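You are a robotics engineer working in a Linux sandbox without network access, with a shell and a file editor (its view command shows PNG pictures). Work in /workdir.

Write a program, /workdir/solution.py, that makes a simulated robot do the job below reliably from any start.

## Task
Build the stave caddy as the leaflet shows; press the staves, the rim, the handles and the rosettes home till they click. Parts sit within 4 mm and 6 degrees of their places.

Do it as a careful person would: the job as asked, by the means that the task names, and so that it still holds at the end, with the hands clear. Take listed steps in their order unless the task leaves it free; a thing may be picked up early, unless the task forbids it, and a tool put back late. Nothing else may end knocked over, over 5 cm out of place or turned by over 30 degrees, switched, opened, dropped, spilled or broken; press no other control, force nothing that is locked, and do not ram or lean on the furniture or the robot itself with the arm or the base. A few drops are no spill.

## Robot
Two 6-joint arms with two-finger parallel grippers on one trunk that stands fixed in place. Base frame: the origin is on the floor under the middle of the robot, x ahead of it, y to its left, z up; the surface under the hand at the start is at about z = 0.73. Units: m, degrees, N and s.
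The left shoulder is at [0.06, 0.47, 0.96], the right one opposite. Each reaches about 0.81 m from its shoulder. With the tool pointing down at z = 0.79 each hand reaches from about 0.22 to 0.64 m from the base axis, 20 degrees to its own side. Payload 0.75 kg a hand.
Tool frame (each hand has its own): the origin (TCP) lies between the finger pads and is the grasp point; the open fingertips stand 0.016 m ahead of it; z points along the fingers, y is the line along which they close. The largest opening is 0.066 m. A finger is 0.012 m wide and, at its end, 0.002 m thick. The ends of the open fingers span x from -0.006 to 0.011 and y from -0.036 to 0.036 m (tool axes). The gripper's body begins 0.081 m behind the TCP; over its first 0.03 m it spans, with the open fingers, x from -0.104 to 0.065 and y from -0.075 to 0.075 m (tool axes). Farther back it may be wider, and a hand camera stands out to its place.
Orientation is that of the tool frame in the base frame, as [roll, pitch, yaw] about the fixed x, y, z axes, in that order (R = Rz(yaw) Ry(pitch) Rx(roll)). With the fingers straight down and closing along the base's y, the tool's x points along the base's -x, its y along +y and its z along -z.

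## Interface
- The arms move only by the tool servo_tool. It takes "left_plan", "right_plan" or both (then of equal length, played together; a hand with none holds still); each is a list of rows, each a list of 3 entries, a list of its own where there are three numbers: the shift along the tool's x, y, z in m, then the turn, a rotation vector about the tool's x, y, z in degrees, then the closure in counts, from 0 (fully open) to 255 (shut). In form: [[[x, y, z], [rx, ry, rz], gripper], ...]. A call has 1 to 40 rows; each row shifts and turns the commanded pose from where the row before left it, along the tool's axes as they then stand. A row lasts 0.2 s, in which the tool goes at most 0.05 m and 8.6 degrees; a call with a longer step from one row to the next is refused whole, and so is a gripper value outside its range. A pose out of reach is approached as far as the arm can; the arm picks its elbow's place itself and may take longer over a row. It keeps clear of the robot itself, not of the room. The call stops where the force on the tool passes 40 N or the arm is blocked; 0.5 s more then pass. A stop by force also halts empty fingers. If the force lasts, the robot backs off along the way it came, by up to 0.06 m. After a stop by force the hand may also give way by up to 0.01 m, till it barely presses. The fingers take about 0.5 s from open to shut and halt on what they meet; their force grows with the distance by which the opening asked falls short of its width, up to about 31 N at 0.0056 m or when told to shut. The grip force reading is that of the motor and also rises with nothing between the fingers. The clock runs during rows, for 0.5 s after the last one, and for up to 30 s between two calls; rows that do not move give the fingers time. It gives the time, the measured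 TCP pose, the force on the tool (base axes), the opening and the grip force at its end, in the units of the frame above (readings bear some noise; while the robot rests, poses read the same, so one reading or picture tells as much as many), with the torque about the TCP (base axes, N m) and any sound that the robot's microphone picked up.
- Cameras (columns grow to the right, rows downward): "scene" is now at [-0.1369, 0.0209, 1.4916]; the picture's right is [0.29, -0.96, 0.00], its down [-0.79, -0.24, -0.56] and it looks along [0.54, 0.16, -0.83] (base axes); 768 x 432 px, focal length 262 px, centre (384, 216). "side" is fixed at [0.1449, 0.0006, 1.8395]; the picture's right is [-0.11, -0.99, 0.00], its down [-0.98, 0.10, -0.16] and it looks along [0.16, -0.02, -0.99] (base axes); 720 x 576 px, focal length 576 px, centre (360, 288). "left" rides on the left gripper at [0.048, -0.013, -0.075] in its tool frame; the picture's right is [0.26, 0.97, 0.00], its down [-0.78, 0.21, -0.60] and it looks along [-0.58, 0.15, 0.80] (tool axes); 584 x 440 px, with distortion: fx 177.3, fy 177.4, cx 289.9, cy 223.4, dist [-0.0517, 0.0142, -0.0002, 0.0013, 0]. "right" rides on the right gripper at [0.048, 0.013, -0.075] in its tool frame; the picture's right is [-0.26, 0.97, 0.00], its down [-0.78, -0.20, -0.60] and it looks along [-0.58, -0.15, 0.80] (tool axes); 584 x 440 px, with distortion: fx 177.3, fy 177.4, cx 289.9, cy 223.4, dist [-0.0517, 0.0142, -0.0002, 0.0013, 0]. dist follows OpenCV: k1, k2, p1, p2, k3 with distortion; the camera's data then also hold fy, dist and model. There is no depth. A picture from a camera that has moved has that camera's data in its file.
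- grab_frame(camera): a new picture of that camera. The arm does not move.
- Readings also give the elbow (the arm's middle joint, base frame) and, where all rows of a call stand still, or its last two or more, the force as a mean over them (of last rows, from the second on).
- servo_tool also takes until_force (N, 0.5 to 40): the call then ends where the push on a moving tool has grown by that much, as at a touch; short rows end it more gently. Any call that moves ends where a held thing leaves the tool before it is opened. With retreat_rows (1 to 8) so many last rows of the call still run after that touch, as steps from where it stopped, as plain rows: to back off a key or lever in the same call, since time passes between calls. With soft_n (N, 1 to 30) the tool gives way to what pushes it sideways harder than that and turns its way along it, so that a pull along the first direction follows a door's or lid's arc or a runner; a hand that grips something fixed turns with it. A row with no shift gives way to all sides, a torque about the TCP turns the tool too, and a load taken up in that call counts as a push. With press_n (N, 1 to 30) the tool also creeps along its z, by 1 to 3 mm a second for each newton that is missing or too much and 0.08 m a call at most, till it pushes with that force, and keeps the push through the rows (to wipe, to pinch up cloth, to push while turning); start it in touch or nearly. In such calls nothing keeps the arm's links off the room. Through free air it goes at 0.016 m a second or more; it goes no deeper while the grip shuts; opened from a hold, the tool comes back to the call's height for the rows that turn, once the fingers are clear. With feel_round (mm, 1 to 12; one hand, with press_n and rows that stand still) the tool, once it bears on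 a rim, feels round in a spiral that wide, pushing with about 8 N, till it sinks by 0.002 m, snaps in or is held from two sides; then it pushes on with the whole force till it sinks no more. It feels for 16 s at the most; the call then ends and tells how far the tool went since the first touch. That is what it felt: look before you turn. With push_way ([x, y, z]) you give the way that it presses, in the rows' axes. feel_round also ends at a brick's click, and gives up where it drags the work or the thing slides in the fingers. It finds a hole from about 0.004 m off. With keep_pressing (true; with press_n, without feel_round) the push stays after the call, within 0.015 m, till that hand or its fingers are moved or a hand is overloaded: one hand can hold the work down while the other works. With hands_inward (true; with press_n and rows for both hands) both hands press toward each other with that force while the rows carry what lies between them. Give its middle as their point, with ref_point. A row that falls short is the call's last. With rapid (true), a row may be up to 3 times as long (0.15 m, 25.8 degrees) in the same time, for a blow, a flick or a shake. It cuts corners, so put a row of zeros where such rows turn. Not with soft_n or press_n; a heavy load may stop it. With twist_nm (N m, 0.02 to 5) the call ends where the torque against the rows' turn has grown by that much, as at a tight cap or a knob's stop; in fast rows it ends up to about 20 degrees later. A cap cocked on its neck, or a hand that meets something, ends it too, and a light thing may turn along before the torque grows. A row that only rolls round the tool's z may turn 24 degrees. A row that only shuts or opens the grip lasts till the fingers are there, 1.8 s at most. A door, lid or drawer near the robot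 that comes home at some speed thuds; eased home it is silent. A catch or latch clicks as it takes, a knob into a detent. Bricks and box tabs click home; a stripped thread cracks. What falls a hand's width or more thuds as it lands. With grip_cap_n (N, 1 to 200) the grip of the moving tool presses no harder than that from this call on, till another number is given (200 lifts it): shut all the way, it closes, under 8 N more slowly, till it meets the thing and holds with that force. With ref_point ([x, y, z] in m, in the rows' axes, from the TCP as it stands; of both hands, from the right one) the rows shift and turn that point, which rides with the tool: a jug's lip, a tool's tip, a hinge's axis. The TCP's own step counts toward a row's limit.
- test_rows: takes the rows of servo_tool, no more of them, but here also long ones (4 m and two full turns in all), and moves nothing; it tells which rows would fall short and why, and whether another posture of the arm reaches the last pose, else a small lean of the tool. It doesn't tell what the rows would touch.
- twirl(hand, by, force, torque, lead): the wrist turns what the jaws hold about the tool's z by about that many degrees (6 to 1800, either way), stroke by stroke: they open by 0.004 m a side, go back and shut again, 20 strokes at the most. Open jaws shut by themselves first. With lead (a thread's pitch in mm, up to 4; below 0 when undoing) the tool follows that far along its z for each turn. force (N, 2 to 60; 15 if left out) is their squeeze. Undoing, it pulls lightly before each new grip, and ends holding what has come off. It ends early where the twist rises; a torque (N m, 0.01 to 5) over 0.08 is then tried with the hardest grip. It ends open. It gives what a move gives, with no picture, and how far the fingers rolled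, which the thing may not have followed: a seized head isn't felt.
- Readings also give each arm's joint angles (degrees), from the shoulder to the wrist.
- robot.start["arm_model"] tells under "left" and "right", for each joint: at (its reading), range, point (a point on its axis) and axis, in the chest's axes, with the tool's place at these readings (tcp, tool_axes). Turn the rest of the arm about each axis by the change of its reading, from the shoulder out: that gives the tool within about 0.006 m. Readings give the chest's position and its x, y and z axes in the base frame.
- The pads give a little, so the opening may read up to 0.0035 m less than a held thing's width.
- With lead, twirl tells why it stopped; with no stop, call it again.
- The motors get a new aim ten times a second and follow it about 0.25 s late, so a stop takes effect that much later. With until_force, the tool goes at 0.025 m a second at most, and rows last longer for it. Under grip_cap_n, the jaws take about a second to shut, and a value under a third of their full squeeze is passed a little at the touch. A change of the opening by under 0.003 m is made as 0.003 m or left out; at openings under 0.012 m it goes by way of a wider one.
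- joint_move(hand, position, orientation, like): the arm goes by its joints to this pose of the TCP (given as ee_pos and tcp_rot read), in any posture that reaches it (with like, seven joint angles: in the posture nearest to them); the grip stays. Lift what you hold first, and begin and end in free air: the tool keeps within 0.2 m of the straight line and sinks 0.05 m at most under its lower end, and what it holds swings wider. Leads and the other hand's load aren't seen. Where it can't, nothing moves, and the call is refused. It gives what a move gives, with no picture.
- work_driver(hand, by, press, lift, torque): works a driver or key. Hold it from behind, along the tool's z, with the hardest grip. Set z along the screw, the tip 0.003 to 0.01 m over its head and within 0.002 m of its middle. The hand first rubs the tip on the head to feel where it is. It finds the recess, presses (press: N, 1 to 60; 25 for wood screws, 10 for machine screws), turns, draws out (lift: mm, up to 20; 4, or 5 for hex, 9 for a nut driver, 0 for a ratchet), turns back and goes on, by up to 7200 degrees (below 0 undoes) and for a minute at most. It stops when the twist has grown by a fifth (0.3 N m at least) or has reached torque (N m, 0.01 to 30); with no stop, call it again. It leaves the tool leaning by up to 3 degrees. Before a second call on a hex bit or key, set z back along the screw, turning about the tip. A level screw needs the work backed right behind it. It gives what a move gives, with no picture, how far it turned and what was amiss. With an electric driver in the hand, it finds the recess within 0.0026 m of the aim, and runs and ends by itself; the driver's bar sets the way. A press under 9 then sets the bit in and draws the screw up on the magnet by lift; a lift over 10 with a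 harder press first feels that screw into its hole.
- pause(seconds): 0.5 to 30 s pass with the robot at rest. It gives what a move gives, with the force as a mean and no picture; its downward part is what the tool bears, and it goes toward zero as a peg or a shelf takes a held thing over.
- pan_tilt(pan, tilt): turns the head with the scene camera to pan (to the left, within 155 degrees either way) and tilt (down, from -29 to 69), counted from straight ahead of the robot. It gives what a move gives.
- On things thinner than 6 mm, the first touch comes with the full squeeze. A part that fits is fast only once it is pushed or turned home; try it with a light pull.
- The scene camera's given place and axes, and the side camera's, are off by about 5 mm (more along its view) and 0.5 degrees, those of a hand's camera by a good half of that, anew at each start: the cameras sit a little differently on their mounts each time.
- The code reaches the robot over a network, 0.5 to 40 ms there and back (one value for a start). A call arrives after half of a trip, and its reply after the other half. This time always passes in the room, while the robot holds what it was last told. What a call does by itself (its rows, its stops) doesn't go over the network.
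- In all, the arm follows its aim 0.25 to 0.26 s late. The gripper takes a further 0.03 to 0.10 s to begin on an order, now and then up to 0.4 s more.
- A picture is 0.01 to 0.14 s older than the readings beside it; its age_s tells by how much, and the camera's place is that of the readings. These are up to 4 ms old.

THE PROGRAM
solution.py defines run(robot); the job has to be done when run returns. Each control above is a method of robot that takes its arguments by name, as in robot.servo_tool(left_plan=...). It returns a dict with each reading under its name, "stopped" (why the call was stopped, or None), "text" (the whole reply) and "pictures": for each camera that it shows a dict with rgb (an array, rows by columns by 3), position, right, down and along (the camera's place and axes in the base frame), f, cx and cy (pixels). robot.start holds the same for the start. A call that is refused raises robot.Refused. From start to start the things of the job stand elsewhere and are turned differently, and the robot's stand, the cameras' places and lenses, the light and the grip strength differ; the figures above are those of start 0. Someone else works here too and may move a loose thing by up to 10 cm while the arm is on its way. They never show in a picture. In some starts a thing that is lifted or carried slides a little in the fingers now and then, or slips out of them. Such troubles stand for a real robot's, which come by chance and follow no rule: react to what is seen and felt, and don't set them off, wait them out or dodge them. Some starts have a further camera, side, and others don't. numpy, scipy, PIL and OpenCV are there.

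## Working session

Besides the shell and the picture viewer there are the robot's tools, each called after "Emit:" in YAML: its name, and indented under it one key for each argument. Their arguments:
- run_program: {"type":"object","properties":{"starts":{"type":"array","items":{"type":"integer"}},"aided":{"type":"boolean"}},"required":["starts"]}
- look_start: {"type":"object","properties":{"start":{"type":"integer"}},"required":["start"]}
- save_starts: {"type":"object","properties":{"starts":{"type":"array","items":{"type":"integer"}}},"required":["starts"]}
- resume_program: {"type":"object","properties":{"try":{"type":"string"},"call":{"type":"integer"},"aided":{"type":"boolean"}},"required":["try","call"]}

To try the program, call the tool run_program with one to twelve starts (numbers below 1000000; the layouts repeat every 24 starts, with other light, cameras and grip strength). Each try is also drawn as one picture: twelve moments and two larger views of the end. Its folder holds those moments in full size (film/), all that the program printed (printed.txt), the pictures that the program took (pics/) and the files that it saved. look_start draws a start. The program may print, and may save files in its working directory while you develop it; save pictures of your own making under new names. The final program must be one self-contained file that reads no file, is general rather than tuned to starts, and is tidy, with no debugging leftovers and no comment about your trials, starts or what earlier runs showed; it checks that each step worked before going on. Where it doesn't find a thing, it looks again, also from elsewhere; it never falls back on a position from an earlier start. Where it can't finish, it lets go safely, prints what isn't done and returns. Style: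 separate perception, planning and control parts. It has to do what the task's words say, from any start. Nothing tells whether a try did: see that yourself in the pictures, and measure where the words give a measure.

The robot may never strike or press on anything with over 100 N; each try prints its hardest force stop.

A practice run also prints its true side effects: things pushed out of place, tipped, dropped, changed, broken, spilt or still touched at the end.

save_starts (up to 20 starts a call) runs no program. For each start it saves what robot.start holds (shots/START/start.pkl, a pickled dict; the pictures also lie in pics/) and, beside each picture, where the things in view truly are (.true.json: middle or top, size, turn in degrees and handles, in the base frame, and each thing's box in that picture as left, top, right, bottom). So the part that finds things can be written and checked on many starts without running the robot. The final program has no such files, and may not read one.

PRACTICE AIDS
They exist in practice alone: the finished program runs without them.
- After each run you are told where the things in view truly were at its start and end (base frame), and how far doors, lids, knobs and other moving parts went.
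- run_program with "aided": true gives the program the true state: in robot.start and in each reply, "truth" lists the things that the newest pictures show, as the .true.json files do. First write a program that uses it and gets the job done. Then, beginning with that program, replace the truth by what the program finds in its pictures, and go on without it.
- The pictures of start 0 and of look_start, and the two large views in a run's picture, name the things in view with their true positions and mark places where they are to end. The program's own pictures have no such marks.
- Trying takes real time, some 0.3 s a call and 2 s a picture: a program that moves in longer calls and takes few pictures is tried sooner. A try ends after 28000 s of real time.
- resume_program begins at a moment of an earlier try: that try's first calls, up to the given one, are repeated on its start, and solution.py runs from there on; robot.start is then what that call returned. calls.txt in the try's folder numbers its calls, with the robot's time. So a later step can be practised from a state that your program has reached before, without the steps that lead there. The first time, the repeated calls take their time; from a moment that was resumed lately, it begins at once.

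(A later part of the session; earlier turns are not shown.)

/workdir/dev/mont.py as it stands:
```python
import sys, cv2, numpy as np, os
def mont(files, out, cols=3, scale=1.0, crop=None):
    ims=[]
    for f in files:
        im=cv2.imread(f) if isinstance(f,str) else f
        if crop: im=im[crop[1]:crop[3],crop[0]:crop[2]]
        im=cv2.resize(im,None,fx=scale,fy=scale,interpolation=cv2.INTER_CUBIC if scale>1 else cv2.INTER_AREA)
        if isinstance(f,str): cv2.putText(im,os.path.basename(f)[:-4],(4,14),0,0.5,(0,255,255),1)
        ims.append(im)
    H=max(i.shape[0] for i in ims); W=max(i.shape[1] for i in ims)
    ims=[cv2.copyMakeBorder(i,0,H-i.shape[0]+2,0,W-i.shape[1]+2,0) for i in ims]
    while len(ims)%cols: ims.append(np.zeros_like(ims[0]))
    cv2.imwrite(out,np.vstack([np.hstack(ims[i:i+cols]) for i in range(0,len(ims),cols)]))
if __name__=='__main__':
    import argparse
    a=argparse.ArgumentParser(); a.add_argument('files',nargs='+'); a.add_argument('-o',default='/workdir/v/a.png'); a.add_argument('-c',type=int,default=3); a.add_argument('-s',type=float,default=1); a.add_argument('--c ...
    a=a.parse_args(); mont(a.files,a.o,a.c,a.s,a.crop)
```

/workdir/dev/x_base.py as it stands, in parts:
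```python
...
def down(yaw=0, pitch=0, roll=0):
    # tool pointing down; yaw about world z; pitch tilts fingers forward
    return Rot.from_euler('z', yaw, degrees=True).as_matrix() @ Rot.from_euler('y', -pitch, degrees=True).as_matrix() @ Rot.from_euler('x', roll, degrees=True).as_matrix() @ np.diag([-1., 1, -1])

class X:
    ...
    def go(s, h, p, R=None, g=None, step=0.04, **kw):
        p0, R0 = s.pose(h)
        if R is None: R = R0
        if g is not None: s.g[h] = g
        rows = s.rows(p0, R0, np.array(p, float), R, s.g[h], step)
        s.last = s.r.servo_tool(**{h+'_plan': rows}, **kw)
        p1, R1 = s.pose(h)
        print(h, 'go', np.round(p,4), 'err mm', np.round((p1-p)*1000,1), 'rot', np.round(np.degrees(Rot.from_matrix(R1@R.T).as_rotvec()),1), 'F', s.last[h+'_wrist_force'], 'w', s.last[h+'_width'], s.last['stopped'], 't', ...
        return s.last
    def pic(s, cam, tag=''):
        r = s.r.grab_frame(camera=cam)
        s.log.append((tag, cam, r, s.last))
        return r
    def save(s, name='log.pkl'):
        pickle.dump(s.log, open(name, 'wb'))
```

View /workdir/v/a.png

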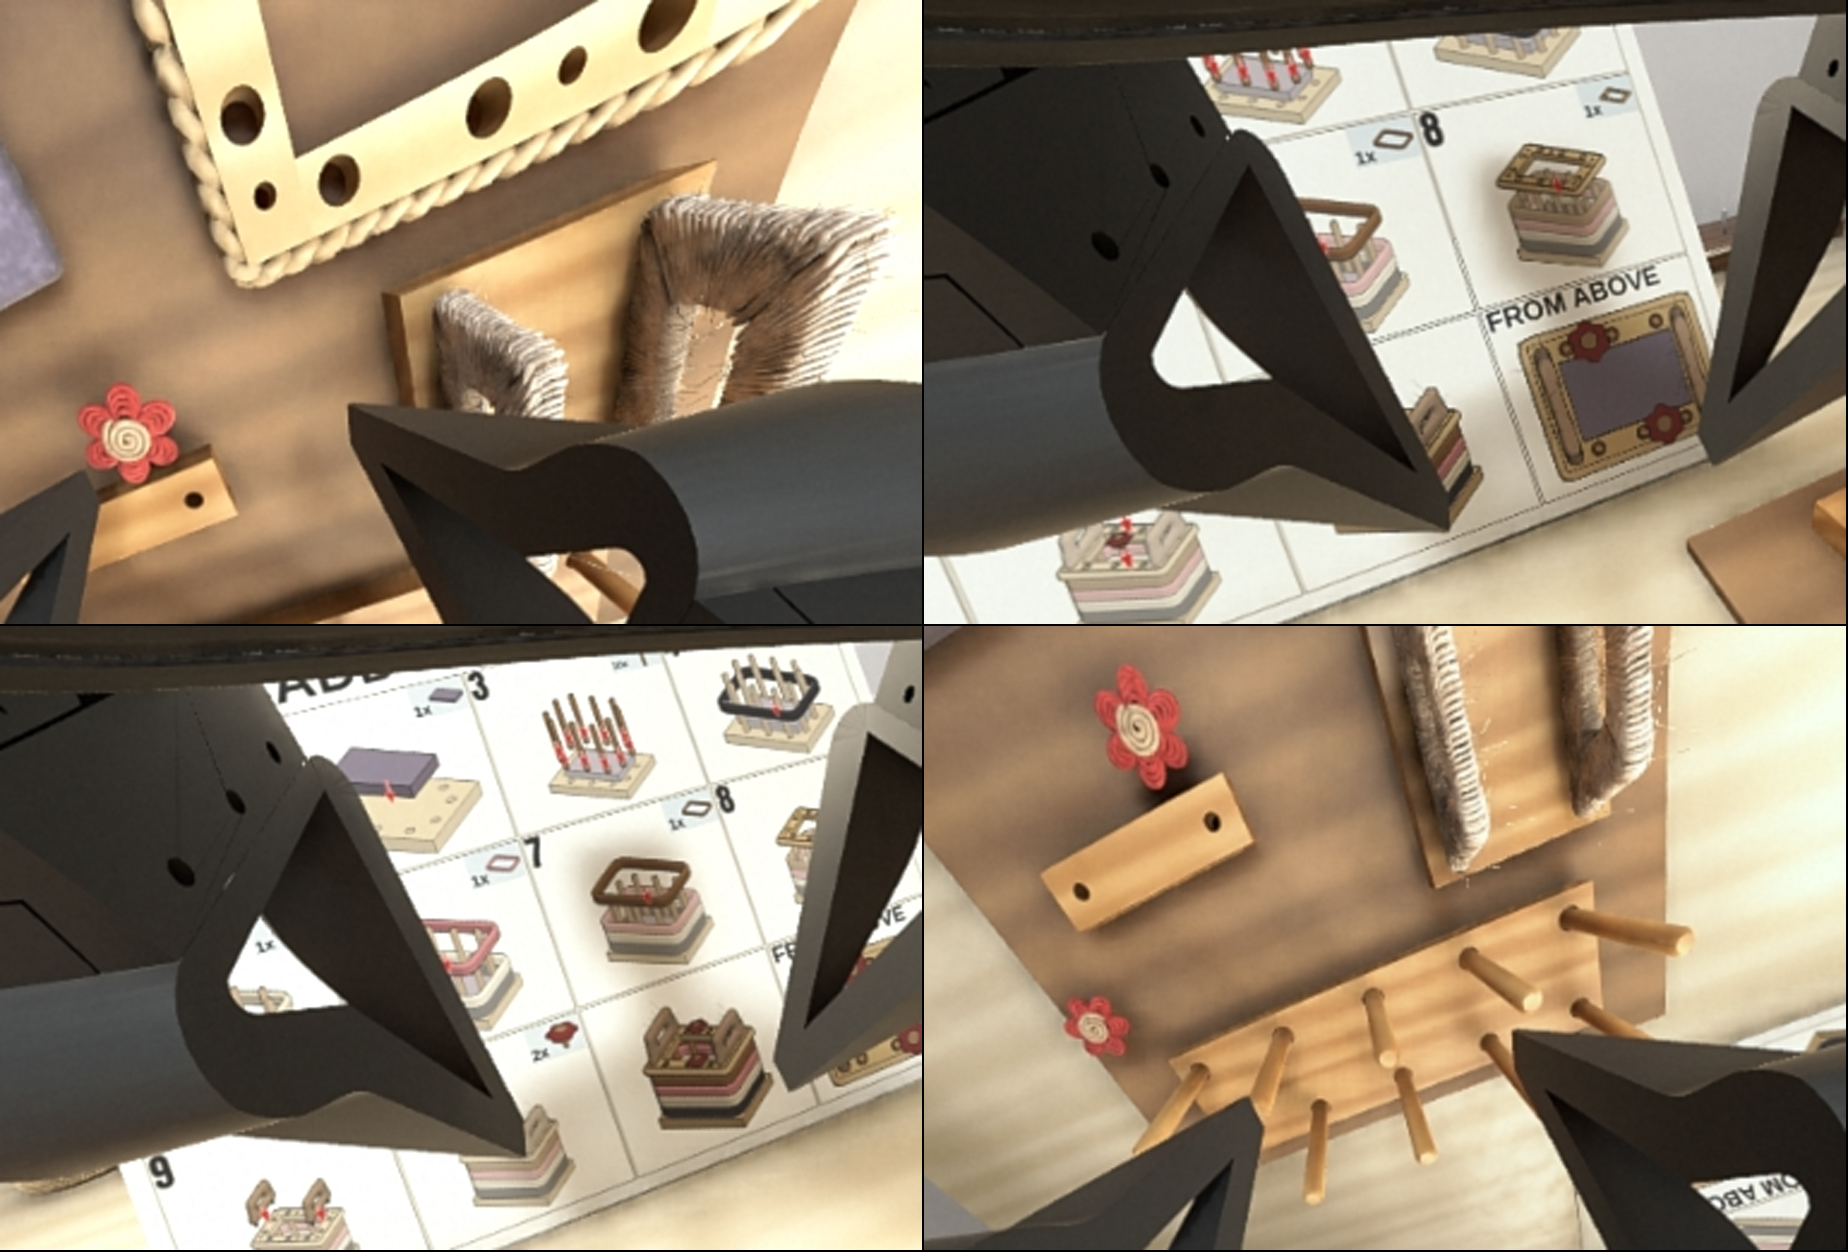

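```bash
cd /workdir && cat > dev/geo.py <<'E'
import numpy as np, cv2, pickle, json, glob
def camRt(p):
    R=np.array([p['right'],p['down'],p['along']],float)
    U,_,Vt=np.linalg.svd(R); R=U@Vt
    return R,np.array(p['position'],float)
def KD(p):
    K=np.array([[p['f'],0,p['cx']],[0,p.get('fy',p['f']),p['cy']],[0,0,1.]])
    return K,np.array(p.get('dist',np.zeros(5)),float)
def proj(p,X,Rt=None):
    R,c=Rt or camRt(p); K,D=KD(p)
    Y=(np.asarray(X,float)-c)@R.T
    z=np.maximum(Y[...,2],1e-6); x=Y[...,0]/z; y=Y[...,1]/z
    r2=np.minimum(x*x+y*y,6); k=1+D[0]*r2+D[1]*r2*r2
    xd=x*k+2*D[2]*x*y+D[3]*(r2+2*x*x); yd=y*k+D[2]*(r2+2*y*y)+2*D[3]*x*y
    return np.stack([K[0,0]*xd+K[0,2],K[1,1]*yd+K[1,2]],-1)
def top(p,z,x0,x1,y0,y1,res,Rt=None):
    xs=np.arange(x1,x0,-res); ys=np.arange(y1,y0,-res)
    X=np.stack(np.broadcast_arrays(xs[:,None],ys[None,:],z),-1)
    uv=proj(p,X,Rt).astype(np.float32)
    return cv2.remap(p['rgb'],uv[...,0],uv[...,1],cv2.INTER_CUBIC)
def start(s): return pickle.load(open(f'/workdir/shots/{s}/start.pkl','rb'))
def truth(s):
    d={}
    for f in glob.glob(f'/workdir/shots/{s}/pics/*.true.json'):
        for t in json.load(open(f))['things']: d[(t['name'],tuple(t['centre']))]=t
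    return list(d.values())
E
cd dev && python3 - <<'E'
from geo import *
from mont import mont
ims=[]
for s in range(24):
    d=start(s); im=top(d['pictures']['side'],0.745,0.1,0.95,-0.6,0.6,0.0026)[...,::-1].copy()
    cv2.putText(im,str(s),(4,20),0,0.7,(0,255,255),2); ims.append(im)
mont(ims[:12],'/workdir/v/a.png',3); mont(ims[12:],'/workdir/v/b.png',3)
for s in list(range(12,24))+[124,1001,5002,77777,31415,271828,999,4242]:
    print(s,s%24,[(t['centre'][:2],t['yaw']) for t in truth(s) if 'base' in t['name']], set(t['name'] for t in truth(s))-{'wooden stave','plaited band','lining pad','drilled caddy base'})
E
```

```text
12 12 [([0.509, -0.051], 96.0)] set()
13 13 [([0.539, -0.002], 130.0)] set()
14 14 [([0.355, -0.015], -12.0)] set()
15 15 [([0.549, -0.061], 159.0)] set()
16 16 [([0.518, 0.02], -78.0)] set()
17 17 [([0.363, -0.095], 104.0)] set()
18 18 [([0.528, 0.03], 169.0)] set()
19 19 [([0.51, 0.013], 179.0)] set()
20 20 [([0.425, -0.079], 14.0)] set()
21 21 [([0.544, -0.046], -64.0)] set()
22 22 [([0.416, -0.033], 59.0)] set()
23 23 [([0.563, -0.001], 15.0)] set()
124 4 [([0.461, 0.054], -151.0)] set()
1001 17 [([0.363, -0.095], 104.0)] set()
5002 10 [([0.48, 0.038], 35.0)] set()
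77777 17 [([0.363, -0.095], 104.0)] set()
31415 23 [([0.563, -0.002], 15.0)] set()
271828 4 [([0.461, 0.054], -151.0)] set()
999 15 [([0.549, -0.061], 159.0)] set()
4242 18 [([0.528, 0.03], 170.0)] set()
```

View /workdir/v/a.png

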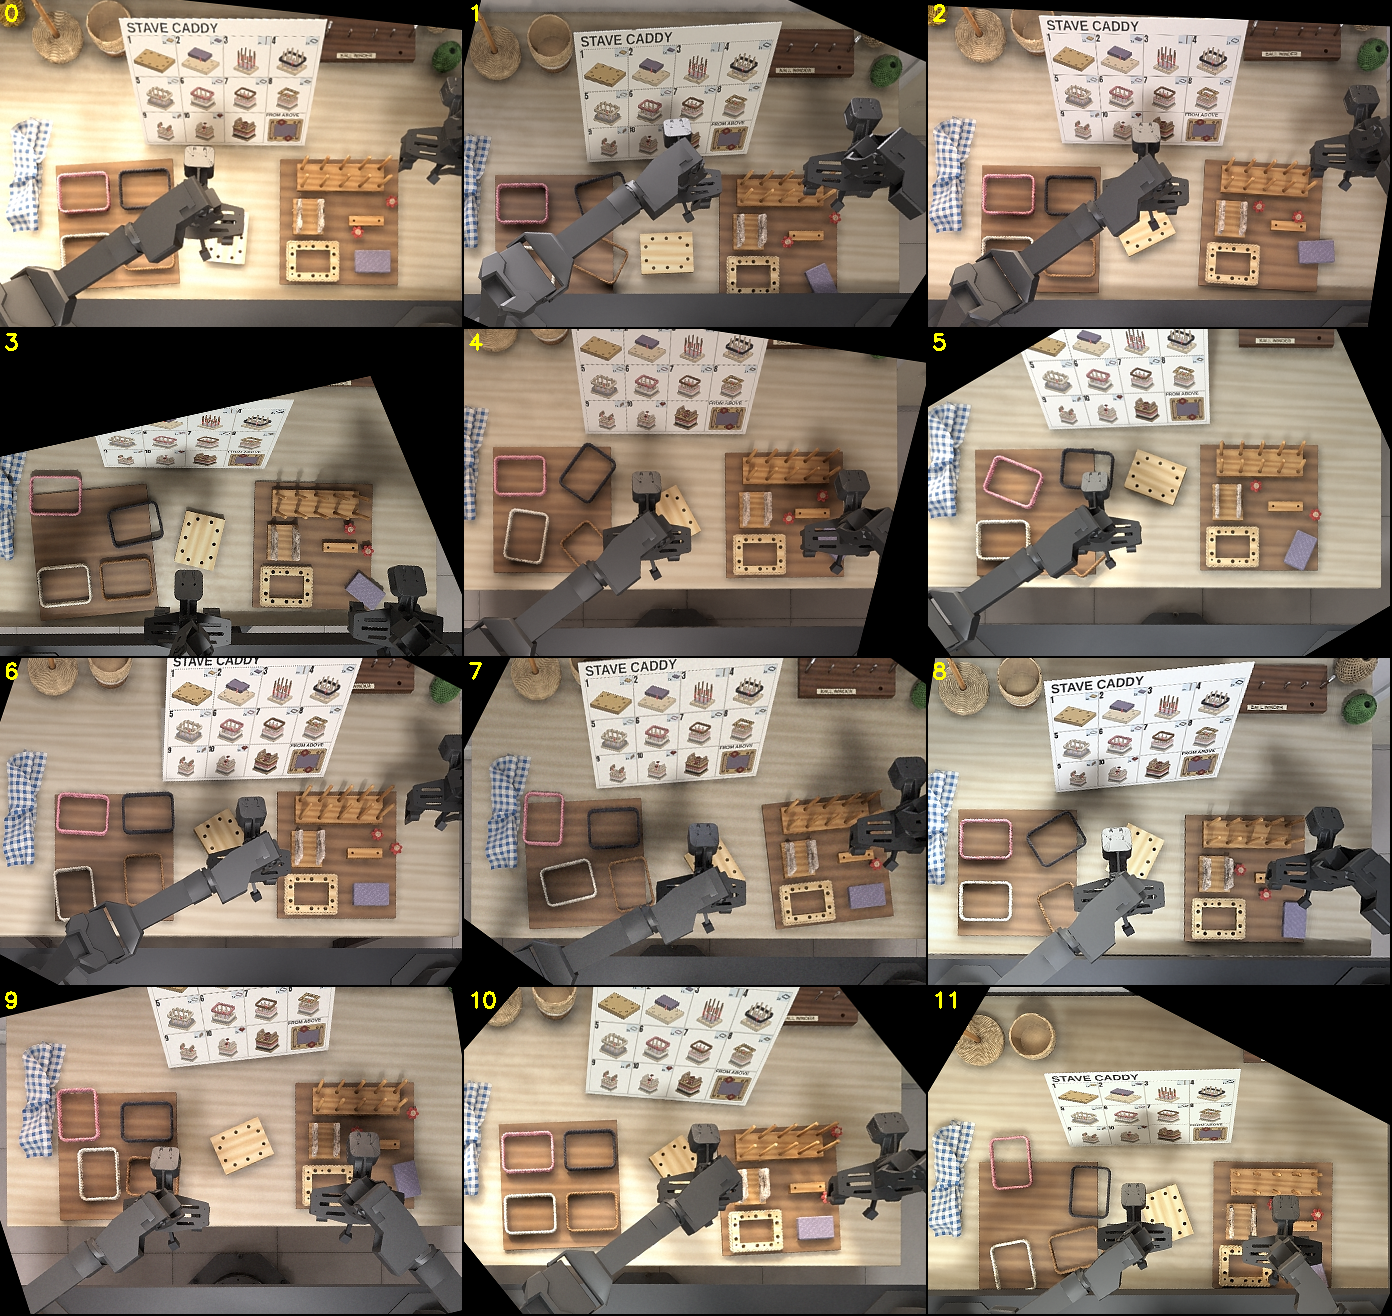

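View /workdir/v/b.png

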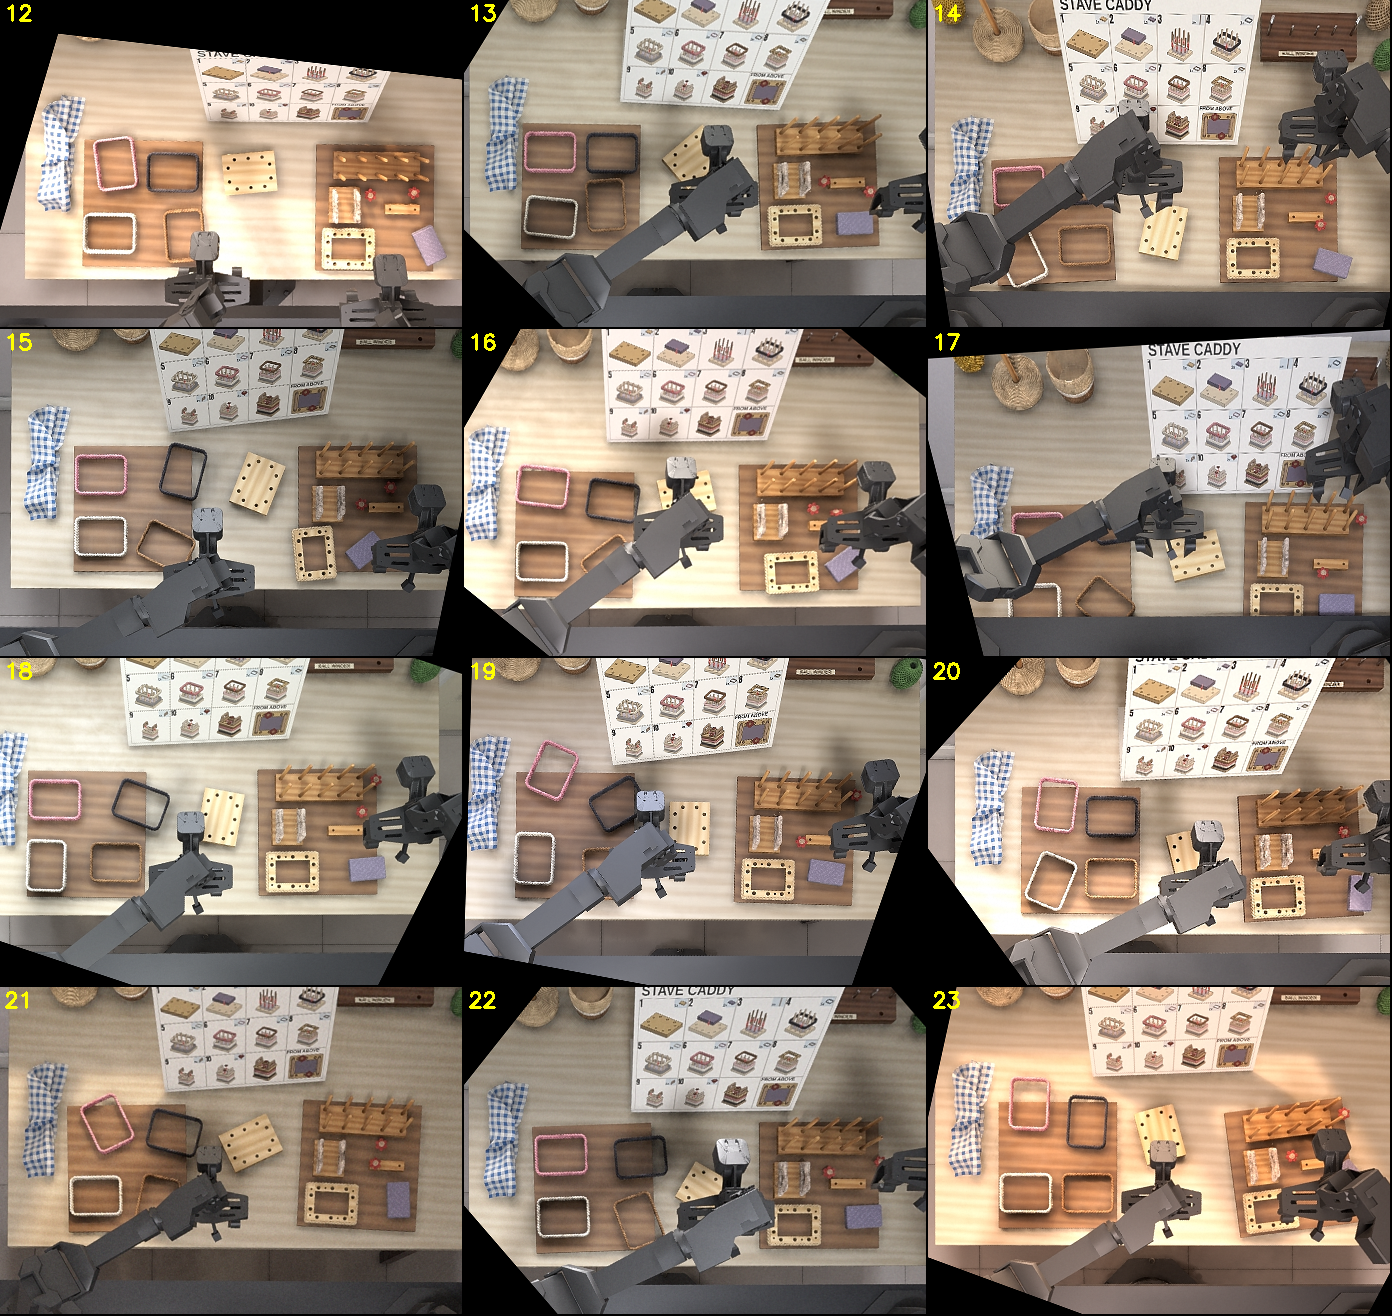

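```bash
cd /workdir/dev && python3 - <<'E'
from geo import *
L=pickle.load(open('/workdir/runs/003_start0/log.pkl','rb'))
for tag,cam,r,last in L:
    T=r['truth']
    print(cam, last[cam+'_ee_pos'] if cam in('left','right') else '', [t['name'][:8] for t in T] if isinstance(T,list) else T.keys(), r['taken'])
print(L[10][2]['truth'])
print(L[10][3]['truth'])
print({k:v for k,v in L[10][2]['pictures']['right'].items() if k!='rgb'})
E
```

```text
left [0.3224, 0.3055, 0.9955] ['drilled ', 'lining p', 'plaited ', 'plaited ', 'plaited ', 'plaited ', 'wooden s', 'wooden s', 'wooden s', 'wooden s', 'wooden s', 'wooden s', 'wooden s', 'wooden s', 'wooden s', 'wooden s'] 
left [0.3781, 0.3013, 0.8491] ['drilled ', 'lining p', 'plaited ', 'plaited ', 'plaited ', 'plaited ', 'wooden s', 'wooden s', 'wooden s', 'wooden s', 'wooden s', 'wooden s', 'wooden s', 'wooden s', 'wooden s', 'wooden s'] 
left [0.255, 0.3006, 0.8491] ['drilled ', 'lining p', 'plaited ', 'plaited ', 'plaited ', 'plaited ', 'wooden s', 'wooden s', 'wooden s', 'wooden s', 'wooden s', 'wooden s', 'wooden s', 'wooden s', 'wooden s', 'wooden s'] 
right [0.2991, -0.0546, 0.9967] ['drilled ', 'lining p', 'plaited ', 'plaited ', 'plaited ', 'plaited ', 'wooden s', 'wooden s', 'wooden s', 'wooden s', 'wooden s', 'wooden s', 'wooden s', 'wooden s', 'wooden s', 'wooden s'] 
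right [0.3448, 0.0324, 0.8499] ['drilled ', 'lining p', 'plaited ', 'plaited ', 'plaited ', 'plaited ', 'wooden s', 'wooden s', 'wooden s', 'wooden s', 'wooden s', 'wooden s', 'wooden s', 'wooden s', 'wooden s', 'wooden s'] 
right [0.3429, 0.0333, 0.7944] ['drilled ', 'lining p', 'plaited ', 'plaited ', 'plaited ', 'plaited ', 'wooden s', 'wooden s', 'wooden s', 'wooden s', 'wooden s', 'wooden s', 'wooden s', 'wooden s', 'wooden s', 'wooden s'] 
right [0.4941, 0.0002, 0.8753] ['drilled ', 'lining p', 'plaited ', 'plaited ', 'plaited ', 'plaited ', 'wooden s', 'wooden s', 'wooden s', 'wooden s', 'wooden s', 'wooden s', 'wooden s', 'wooden s', 'wooden s', 'wooden s'] 
right [0.5318, -0.0807, 0.8189] ['drilled ', 'lining p', 'plaited ', 'plaited ', 'plaited ', 'plaited ', 'wooden s', 'wooden s', 'wooden s', 'wooden s', 'wooden s', 'wooden s', 'wooden s', 'wooden s', 'wooden s', 'wooden s'] 
right [0.5308, -0.0028, 0.8418] ['drilled ', 'lining p', 'plaited ', 'plaited ', 'plaited ', 'plaited ', 'wooden s', 'wooden s', 'wooden s', 'wooden s', 'wooden s', 'wooden s', 'wooden s', 'wooden s', 'wooden s', 'wooden s'] 
right [0.281, -0.2015, 0.8041] ['drilled ', 'lining p', 'plaited ', 'plaited ', 'plaited ', 'plaited ', 'wooden s', 'wooden s', 'wooden s', 'wooden s', 'wooden s', 'wooden s', 'wooden s', 'wooden s', 'wooden s', 'wooden s'] 
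right [0.3551, -0.2018, 0.8415] ['drilled ', 'lining p', 'plaited ', 'plaited ', 'plaited ', 'plaited ', 'wooden s', 'wooden s', 'wooden s', 'wooden s', 'wooden s', 'wooden s', 'wooden s', 'wooden s', 'wooden s', 'wooden s'] 
right [0.3631, -0.2964, 0.7976] ['drilled ', 'lining p', 'plaited ', 'plaited ', 'plaited ', 'plaited ', 'wooden s', 'wooden s', 'wooden s', 'wooden s', 'wooden s', 'wooden s', 'wooden s', 'wooden s', 'wooden s', 'wooden s'] 
right [0.3561, -0.301, 0.8775] ['drilled ', 'lining p', 'plaited ', 'plaited ', 'plaited ', 'plaited ', 'wooden s', 'wooden s', 'wooden s', 'wooden s', 'wooden s', 'wooden s', 'wooden s', 'wooden s', 'wooden s', 'wooden s'] 
right [0.4701, -0.2799, 0.8878] ['drilled ', 'lining p', 'plaited ', 'plaited ', 'plaited ', 'plaited ', 'wooden s', 'wooden s', 'wooden s', 'wooden s', 'wooden s', 'wooden s', 'wooden s', 'wooden s', 'wooden s', 'wooden s'] 
scene  ['drilled ', 'lining p', 'plaited ', 'plaited ', 'plaited ', 'plaited ', 'wooden s', 'wooden s', 'wooden s', 'wooden s', 'wooden s', 'wooden s', 'wooden s', 'wooden s', 'wooden s', 'wooden s'] 
side  ['drilled ', 'lining p', 'plaited ', 'plaited ', 'plaited ', 'plaited ', 'wooden s', 'wooden s', 'wooden s', 'wooden s', 'wooden s', 'wooden s', 'wooden s', 'wooden s', 'wooden s', 'wooden s'] 
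[{'name': 'drilled caddy base', 'centre': [0.343, 0.019, 0.739], 'size': [0.136, 0.104, 0.018], 'yaw': -5.0, 'tilt': 0, 'foot_top_z': [0.73, 0.748]}, {'name': 'lining pad', 'centre': [0.28, -0.36, 0.745], 'size': [0.092, 0.058, 0.014], 'yaw': -90.0, 'tilt': 0, 'foot_top_z': [0.738, 0.752]}, {'name': 'plaited band', 'centre': [0.466, 0.233, 0.747], 'size': [0.135, 0.103, 0.018], 'yaw': -86.0, 'tilt': 0, 'foot_top_z': [0.738, 0.756]}, {'name': 'plaited band', 'centre': [0.296, 0.382, 0.747], 'size': [0.135, 0.103, 0.018], 'yaw': -86.0, 'tilt': 0, 'foot_top_z': [0.738, 0.756]}, {'name': 'plaited band', 'centre': [0.456, 0.393, 0.747], 'size': [0.135, 0.103, 0.018], 'yaw': -86.0, 'tilt': 0, 'foot_top_z': [0.738, 0.756]}, {'name': 'plaited band', 'centre': [0.307, 0.223, 0.747], 'size': [0.135, 0.103, 0.018], 'yaw': -86.0, 'tilt': 0, 'foot_top_z': [0.738, 0.756]}, {'name': 'wooden stave', 'centre': [0.475, -0.175, 0.786], 'size': [0.009, 0.009, 0.096], 'yaw': -90.0, 'tilt': 0, 'foot_top_z': [0.738, 0.834]}, {'name': 'wooden stave', 'centre': [0.475, -0.225, 0.786], 'size': [0.009, 0.009, 0.096], 'yaw': -90.0, 'tilt': 0, 'foot_top_z': [0.738, 0.834]}, {'name': 'wooden stave', 'centre': [0.475, -0.275, 0.786], 'size': [0.009, 0.009, 0.096], 'yaw': -90.0, 'tilt': 0, 'foot_top_z': [0.738, 0.834]}, {'name': 'wooden stave', 'centre': [0.475, -0.325, 0.786], 'size': [0.009, 0.009, 0.096], 'yaw': -90.0, 'tilt': 0, 'foot_top_z': [0.738, 0.834]}, {'name': 'wooden stave', 'centre': [0.475, -0.375, 0.786], 'size': [0.009, 0.009, 0.096], 'yaw': -90.0, 'tilt': 0, 'foot_top_z': [0.738, 0.834]}, {'name': 'wooden stave', 'centre': [0.52, -0.175, 0.786], 'size': [0.009, 0.009, 0.096], 'yaw': -90.0, 'tilt': 0, 'foot_top_z': [0.738, 0.834]}, {'name': 'wooden stave', 'centre': [0.52, -0.225, 0.786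], 'size': [0.009, 0.009, 0.096], 'yaw': -90.0, 'tilt': 0, 'foot_top_z': [0.738, 0.834]}, {'name': 'wooden stave', 'centre': [0.52, -0.275, 0.786], 'size': [0.009, 0.009, 0.096], 'yaw': -90.0, 'tilt': 0, 'foot_top_z': [0.738, 0.834]}, {'name': 'wooden stave', 'centre': [0.52, -0.325, 0.786], 'size': [0.009, 0.009, 0.096], 'yaw': -90.0, 'tilt': 0, 'foot_top_z': [0.738, 0.834]}, {'name': 'wooden stave', 'centre': [0.52, -0.375, 0.786], 'size': [0.009, 0.009, 0.096], 'yaw': -90.0, 'tilt': 0, 'foot_top_z': [0.738, 0.834]}]
[{'name': 'drilled caddy base', 'centre': [0.343, 0.019, 0.739], 'size': [0.136, 0.104, 0.018], 'yaw': -5.0, 'tilt': 0, 'foot_top_z': [0.73, 0.748]}, {'name': 'lining pad', 'centre': [0.28, -0.36, 0.745], 'size': [0.092, 0.058, 0.014], 'yaw': -90.0, 'tilt': 0, 'foot_top_z': [0.738, 0.752]}, {'name': 'plaited band', 'centre': [0.466, 0.233, 0.747], 'size': [0.135, 0.103, 0.018], 'yaw': -86.0, 'tilt': 0, 'foot_top_z': [0.738, 0.756]}, {'name': 'plaited band', 'centre': [0.296, 0.382, 0.747], 'size': [0.135, 0.103, 0.018], 'yaw': -86.0, 'tilt': 0, 'foot_top_z': [0.738, 0.756]}, {'name': 'plaited band', 'centre': [0.456, 0.393, 0.747], 'size': [0.135, 0.103, 0.018], 'yaw': -86.0, 'tilt': 0, 'foot_top_z': [0.738, 0.756]}, {'name': 'plaited band', 'centre': [0.307, 0.223, 0.747], 'size': [0.135, 0.103, 0.018], 'yaw': -86.0, 'tilt': 0, 'foot_top_z': [0.738, 0.756]}, {'name': 'wooden stave', 'centre': [0.475, -0.175, 0.786], 'size': [0.009, 0.009, 0.096], 'yaw': -90.0, 'tilt': 0, 'foot_top_z': [0.738, 0.834]}, {'name': 'wooden stave', 'centre': [0.475, -0.225, 0.786], 'size': [0.009, 0.009, 0.096], 'yaw': -90.0, 'tilt': 0, 'foot_top_z': [0.738, 0.834]}, {'name': 'wooden stave', 'centre': [0.475, -0.275, 0.786], 'size': [0.009, 0.009, 0.096], 'yaw': -90.0, 'tilt':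 0, 'foot_top_z': [0.738, 0.834]}, {'name': 'wooden stave', 'centre': [0.475, -0.325, 0.786], 'size': [0.009, 0.009, 0.096], 'yaw': -90.0, 'tilt': 0, 'foot_top_z': [0.738, 0.834]}, {'name': 'wooden stave', 'centre': [0.475, -0.375, 0.786], 'size': [0.009, 0.009, 0.096], 'yaw': -90.0, 'tilt': 0, 'foot_top_z': [0.738, 0.834]}, {'name': 'wooden stave', 'centre': [0.52, -0.175, 0.786], 'size': [0.009, 0.009, 0.096], 'yaw': -90.0, 'tilt': 0, 'foot_top_z': [0.738, 0.834]}, {'name': 'wooden stave', 'centre': [0.52, -0.225, 0.786], 'size': [0.009, 0.009, 0.096], 'yaw': -90.0, 'tilt': 0, 'foot_top_z': [0.738, 0.834]}, {'name': 'wooden stave', 'centre': [0.52, -0.275, 0.786], 'size': [0.009, 0.009, 0.096], 'yaw': -90.0, 'tilt': 0, 'foot_top_z': [0.738, 0.834]}, {'name': 'wooden stave', 'centre': [0.52, -0.325, 0.786], 'size': [0.009, 0.009, 0.096], 'yaw': -90.0, 'tilt': 0, 'foot_top_z': [0.738, 0.834]}, {'name': 'wooden stave', 'centre': [0.52, -0.375, 0.786], 'size': [0.009, 0.009, 0.096], 'yaw': -90.0, 'tilt': 0, 'foot_top_z': [0.738, 0.834]}]
{'position': array([ 0.3068, -0.189 ,  0.9159]), 'right': array([0.2684, 0.9632, 0.0114]), 'down': array([ 0.7713, -0.222 ,  0.5966]), 'along': array([ 0.5771, -0.1514, -0.8024]), 'f': 177.3, 'cx': 289.9, 'cy': 223.4, 'fy': 177.4, 'dist': array([-0.0517,  0.0142, -0.0002,  0.0013,  0.    ]), 'model': 'radial', 'age_s': 0.077}
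```

```bash
cd /workdir/dev && python3 - <<'E'
from geo import *
from mont import mont
acc=[];ims=[]
for s in [1,3,9,12,15,5,21]:
    d=start(s); p=d['pictures']['side']
    t=[t for t in truth(s) if 'base' in t['name']][0]
    a=np.radians(t['yaw']); c=np.array(t['centre'])
    res=0.0005
    u=np.arange(-0.09,0.09,res)+res/2; v=np.arange(-0.07,0.07,res)+res/2
    U,V=np.meshgrid(u,v)
    X=np.stack([c[0]+np.cos(a)*U-np.sin(a)*V,c[1]+np.sin(a)*U+np.cos(a)*V,0*U+0.748],-1)
    uv=proj(p,X).astype(np.float32)
    im=cv2.remap(p['rgb'],uv[...,0],uv[...,1],cv2.INTER_CUBIC)
    g=cv2.GaussianBlur(im.mean(2).astype(np.float32),(0,0),2)
    bg=cv2.morphologyEx(g,cv2.MORPH_CLOSE,np.ones((35,35)))
    n,lab,st,cen=cv2.connectedComponentsWithStats((g<0.6*bg).astype(np.uint8))
    P=np.array([[u[0]+cen[i,0]*res,v[0]+cen[i,1]*res] for i in range(1,n) if 150<st[i,4]<500 and 0.7<st[i,2]/st[i,3]<1.4])
    if len(P)==10:
        P-=P.mean(0); print(s,np.round(np.sort(abs(P[:,0]))*1000,1),np.round(np.sort(abs(P[:,1]))*1000,1), np.sqrt(np.median(st[1:,4])/np.pi)*res*2000)
    ims.append(im[...,::-1])
mont(ims,'/workdir/v/a.png',4)
E
```

```text
1 [ 0.2  0.3 35.4 35.5 36.  36.1 53.6 53.7 53.7 53.8] [17.4 17.7 18.3 18.3 37.4 37.7 37.9 38.  38.  38.1] 8.272643200907131
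3 [ 0.4  0.4 35.5 35.6 36.3 36.5 53.7 53.8 54.  54.1] [17.4 17.5 18.5 18.7 37.6 37.6 37.8 37.9 38.2 38.3] 9.062226582657155
9 [ 0.   0.3 35.9 36.2 36.2 36.3 54.  54.  54.1 54.1] [17.9 18.  18.2 18.3 38.  38.1 38.1 38.2 38.2 38.2] 8.415696624516205
12 [ 0.3  0.4 35.6 35.7 36.3 36.4 53.9 54.  54.1 54.2] [17.5 17.8 18.3 18.5 37.8 37.8 37.8 38.1 38.1 38.5] 8.166144815976763
15 [ 0.2  0.2 35.8 35.8 36.3 36.3 53.9 53.9 54.1 54.2] [17.6 17.8 18.5 18.5 37.6 37.6 37.9 37.9 38.2 38.4] 8.713030922407775
5 [ 0.3  0.4 35.7 35.7 36.4 36.4 53.9 53.9 54.2 54.2] [17.4 17.6 18.5 18.7 37.5 37.6 37.8 37.9 38.1 38.3] 7.998767850296816
21 [ 0.3  0.4 35.6 35.6 36.4 36.5 53.7 53.8 54.3 54.4] [17.6 17.6 18.7 18.9 37.5 37.6 37.8 38.1 38.5 38.5] 7.6008712883693805
```

```bash
cd /workdir && cat dev/x_base.py - > solution.py <<'E'
SH={'left':np.array([0.06,0.47,0.96]),'right':np.array([0.06,-0.47,0.96])}
def reach(h,p,R): return np.linalg.norm(p-0.2*R[:,2]-SH[h])
def run(robot):
    t0=time.time()
    x = X(robot)
    rng=np.random.default_rng(1)
    b=[t for t in robot.start['truth'] if 'base' in t['name']][0]
    c=np.array(b['centre']); c[2]=0.748
    park={'left':[0.3,0.4,1.05],'right':[0.3,-0.4,1.05]}
    for h in park: x.go(h,park[h],down())
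    for h in ('right','left'):
        az=np.degrees(np.arctan2(*(c-SH[h])[1::-1]))
        x.go(h,c+[-0.08,0.1 if h=='left' else -0.1,0.2],down(az))
        n=0
        while n<22:
            yaw=az+rng.uniform(-70,70); R=Rot.from_rotvec(np.radians(rng.uniform(-5,35))*np.array([np.sin(np.radians(az)),-np.cos(np.radians(az)),0])).as_matrix()@down(yaw,0,rng.uniform(-10,10))
            p=c-R@np.array([rng.uniform(-0.01,0.04),rng.uniform(-0.03,0.03),rng.uniform(0.06,0.16)])
            if reach(h,p,R)>0.595 or p[2]<0.83: continue
            n+=1
            x.go(h,p,R); x.last=robot.pause(seconds=0.5); x.pic(h,'cal')
        x.go(h,c+[-0.08,0.1 if h=='left' else -0.1,0.2],down(az))
        x.go(h,park[h],down())
    print('wall',time.time()-t0)
    x.save()
E
```

```text
(no output)
```

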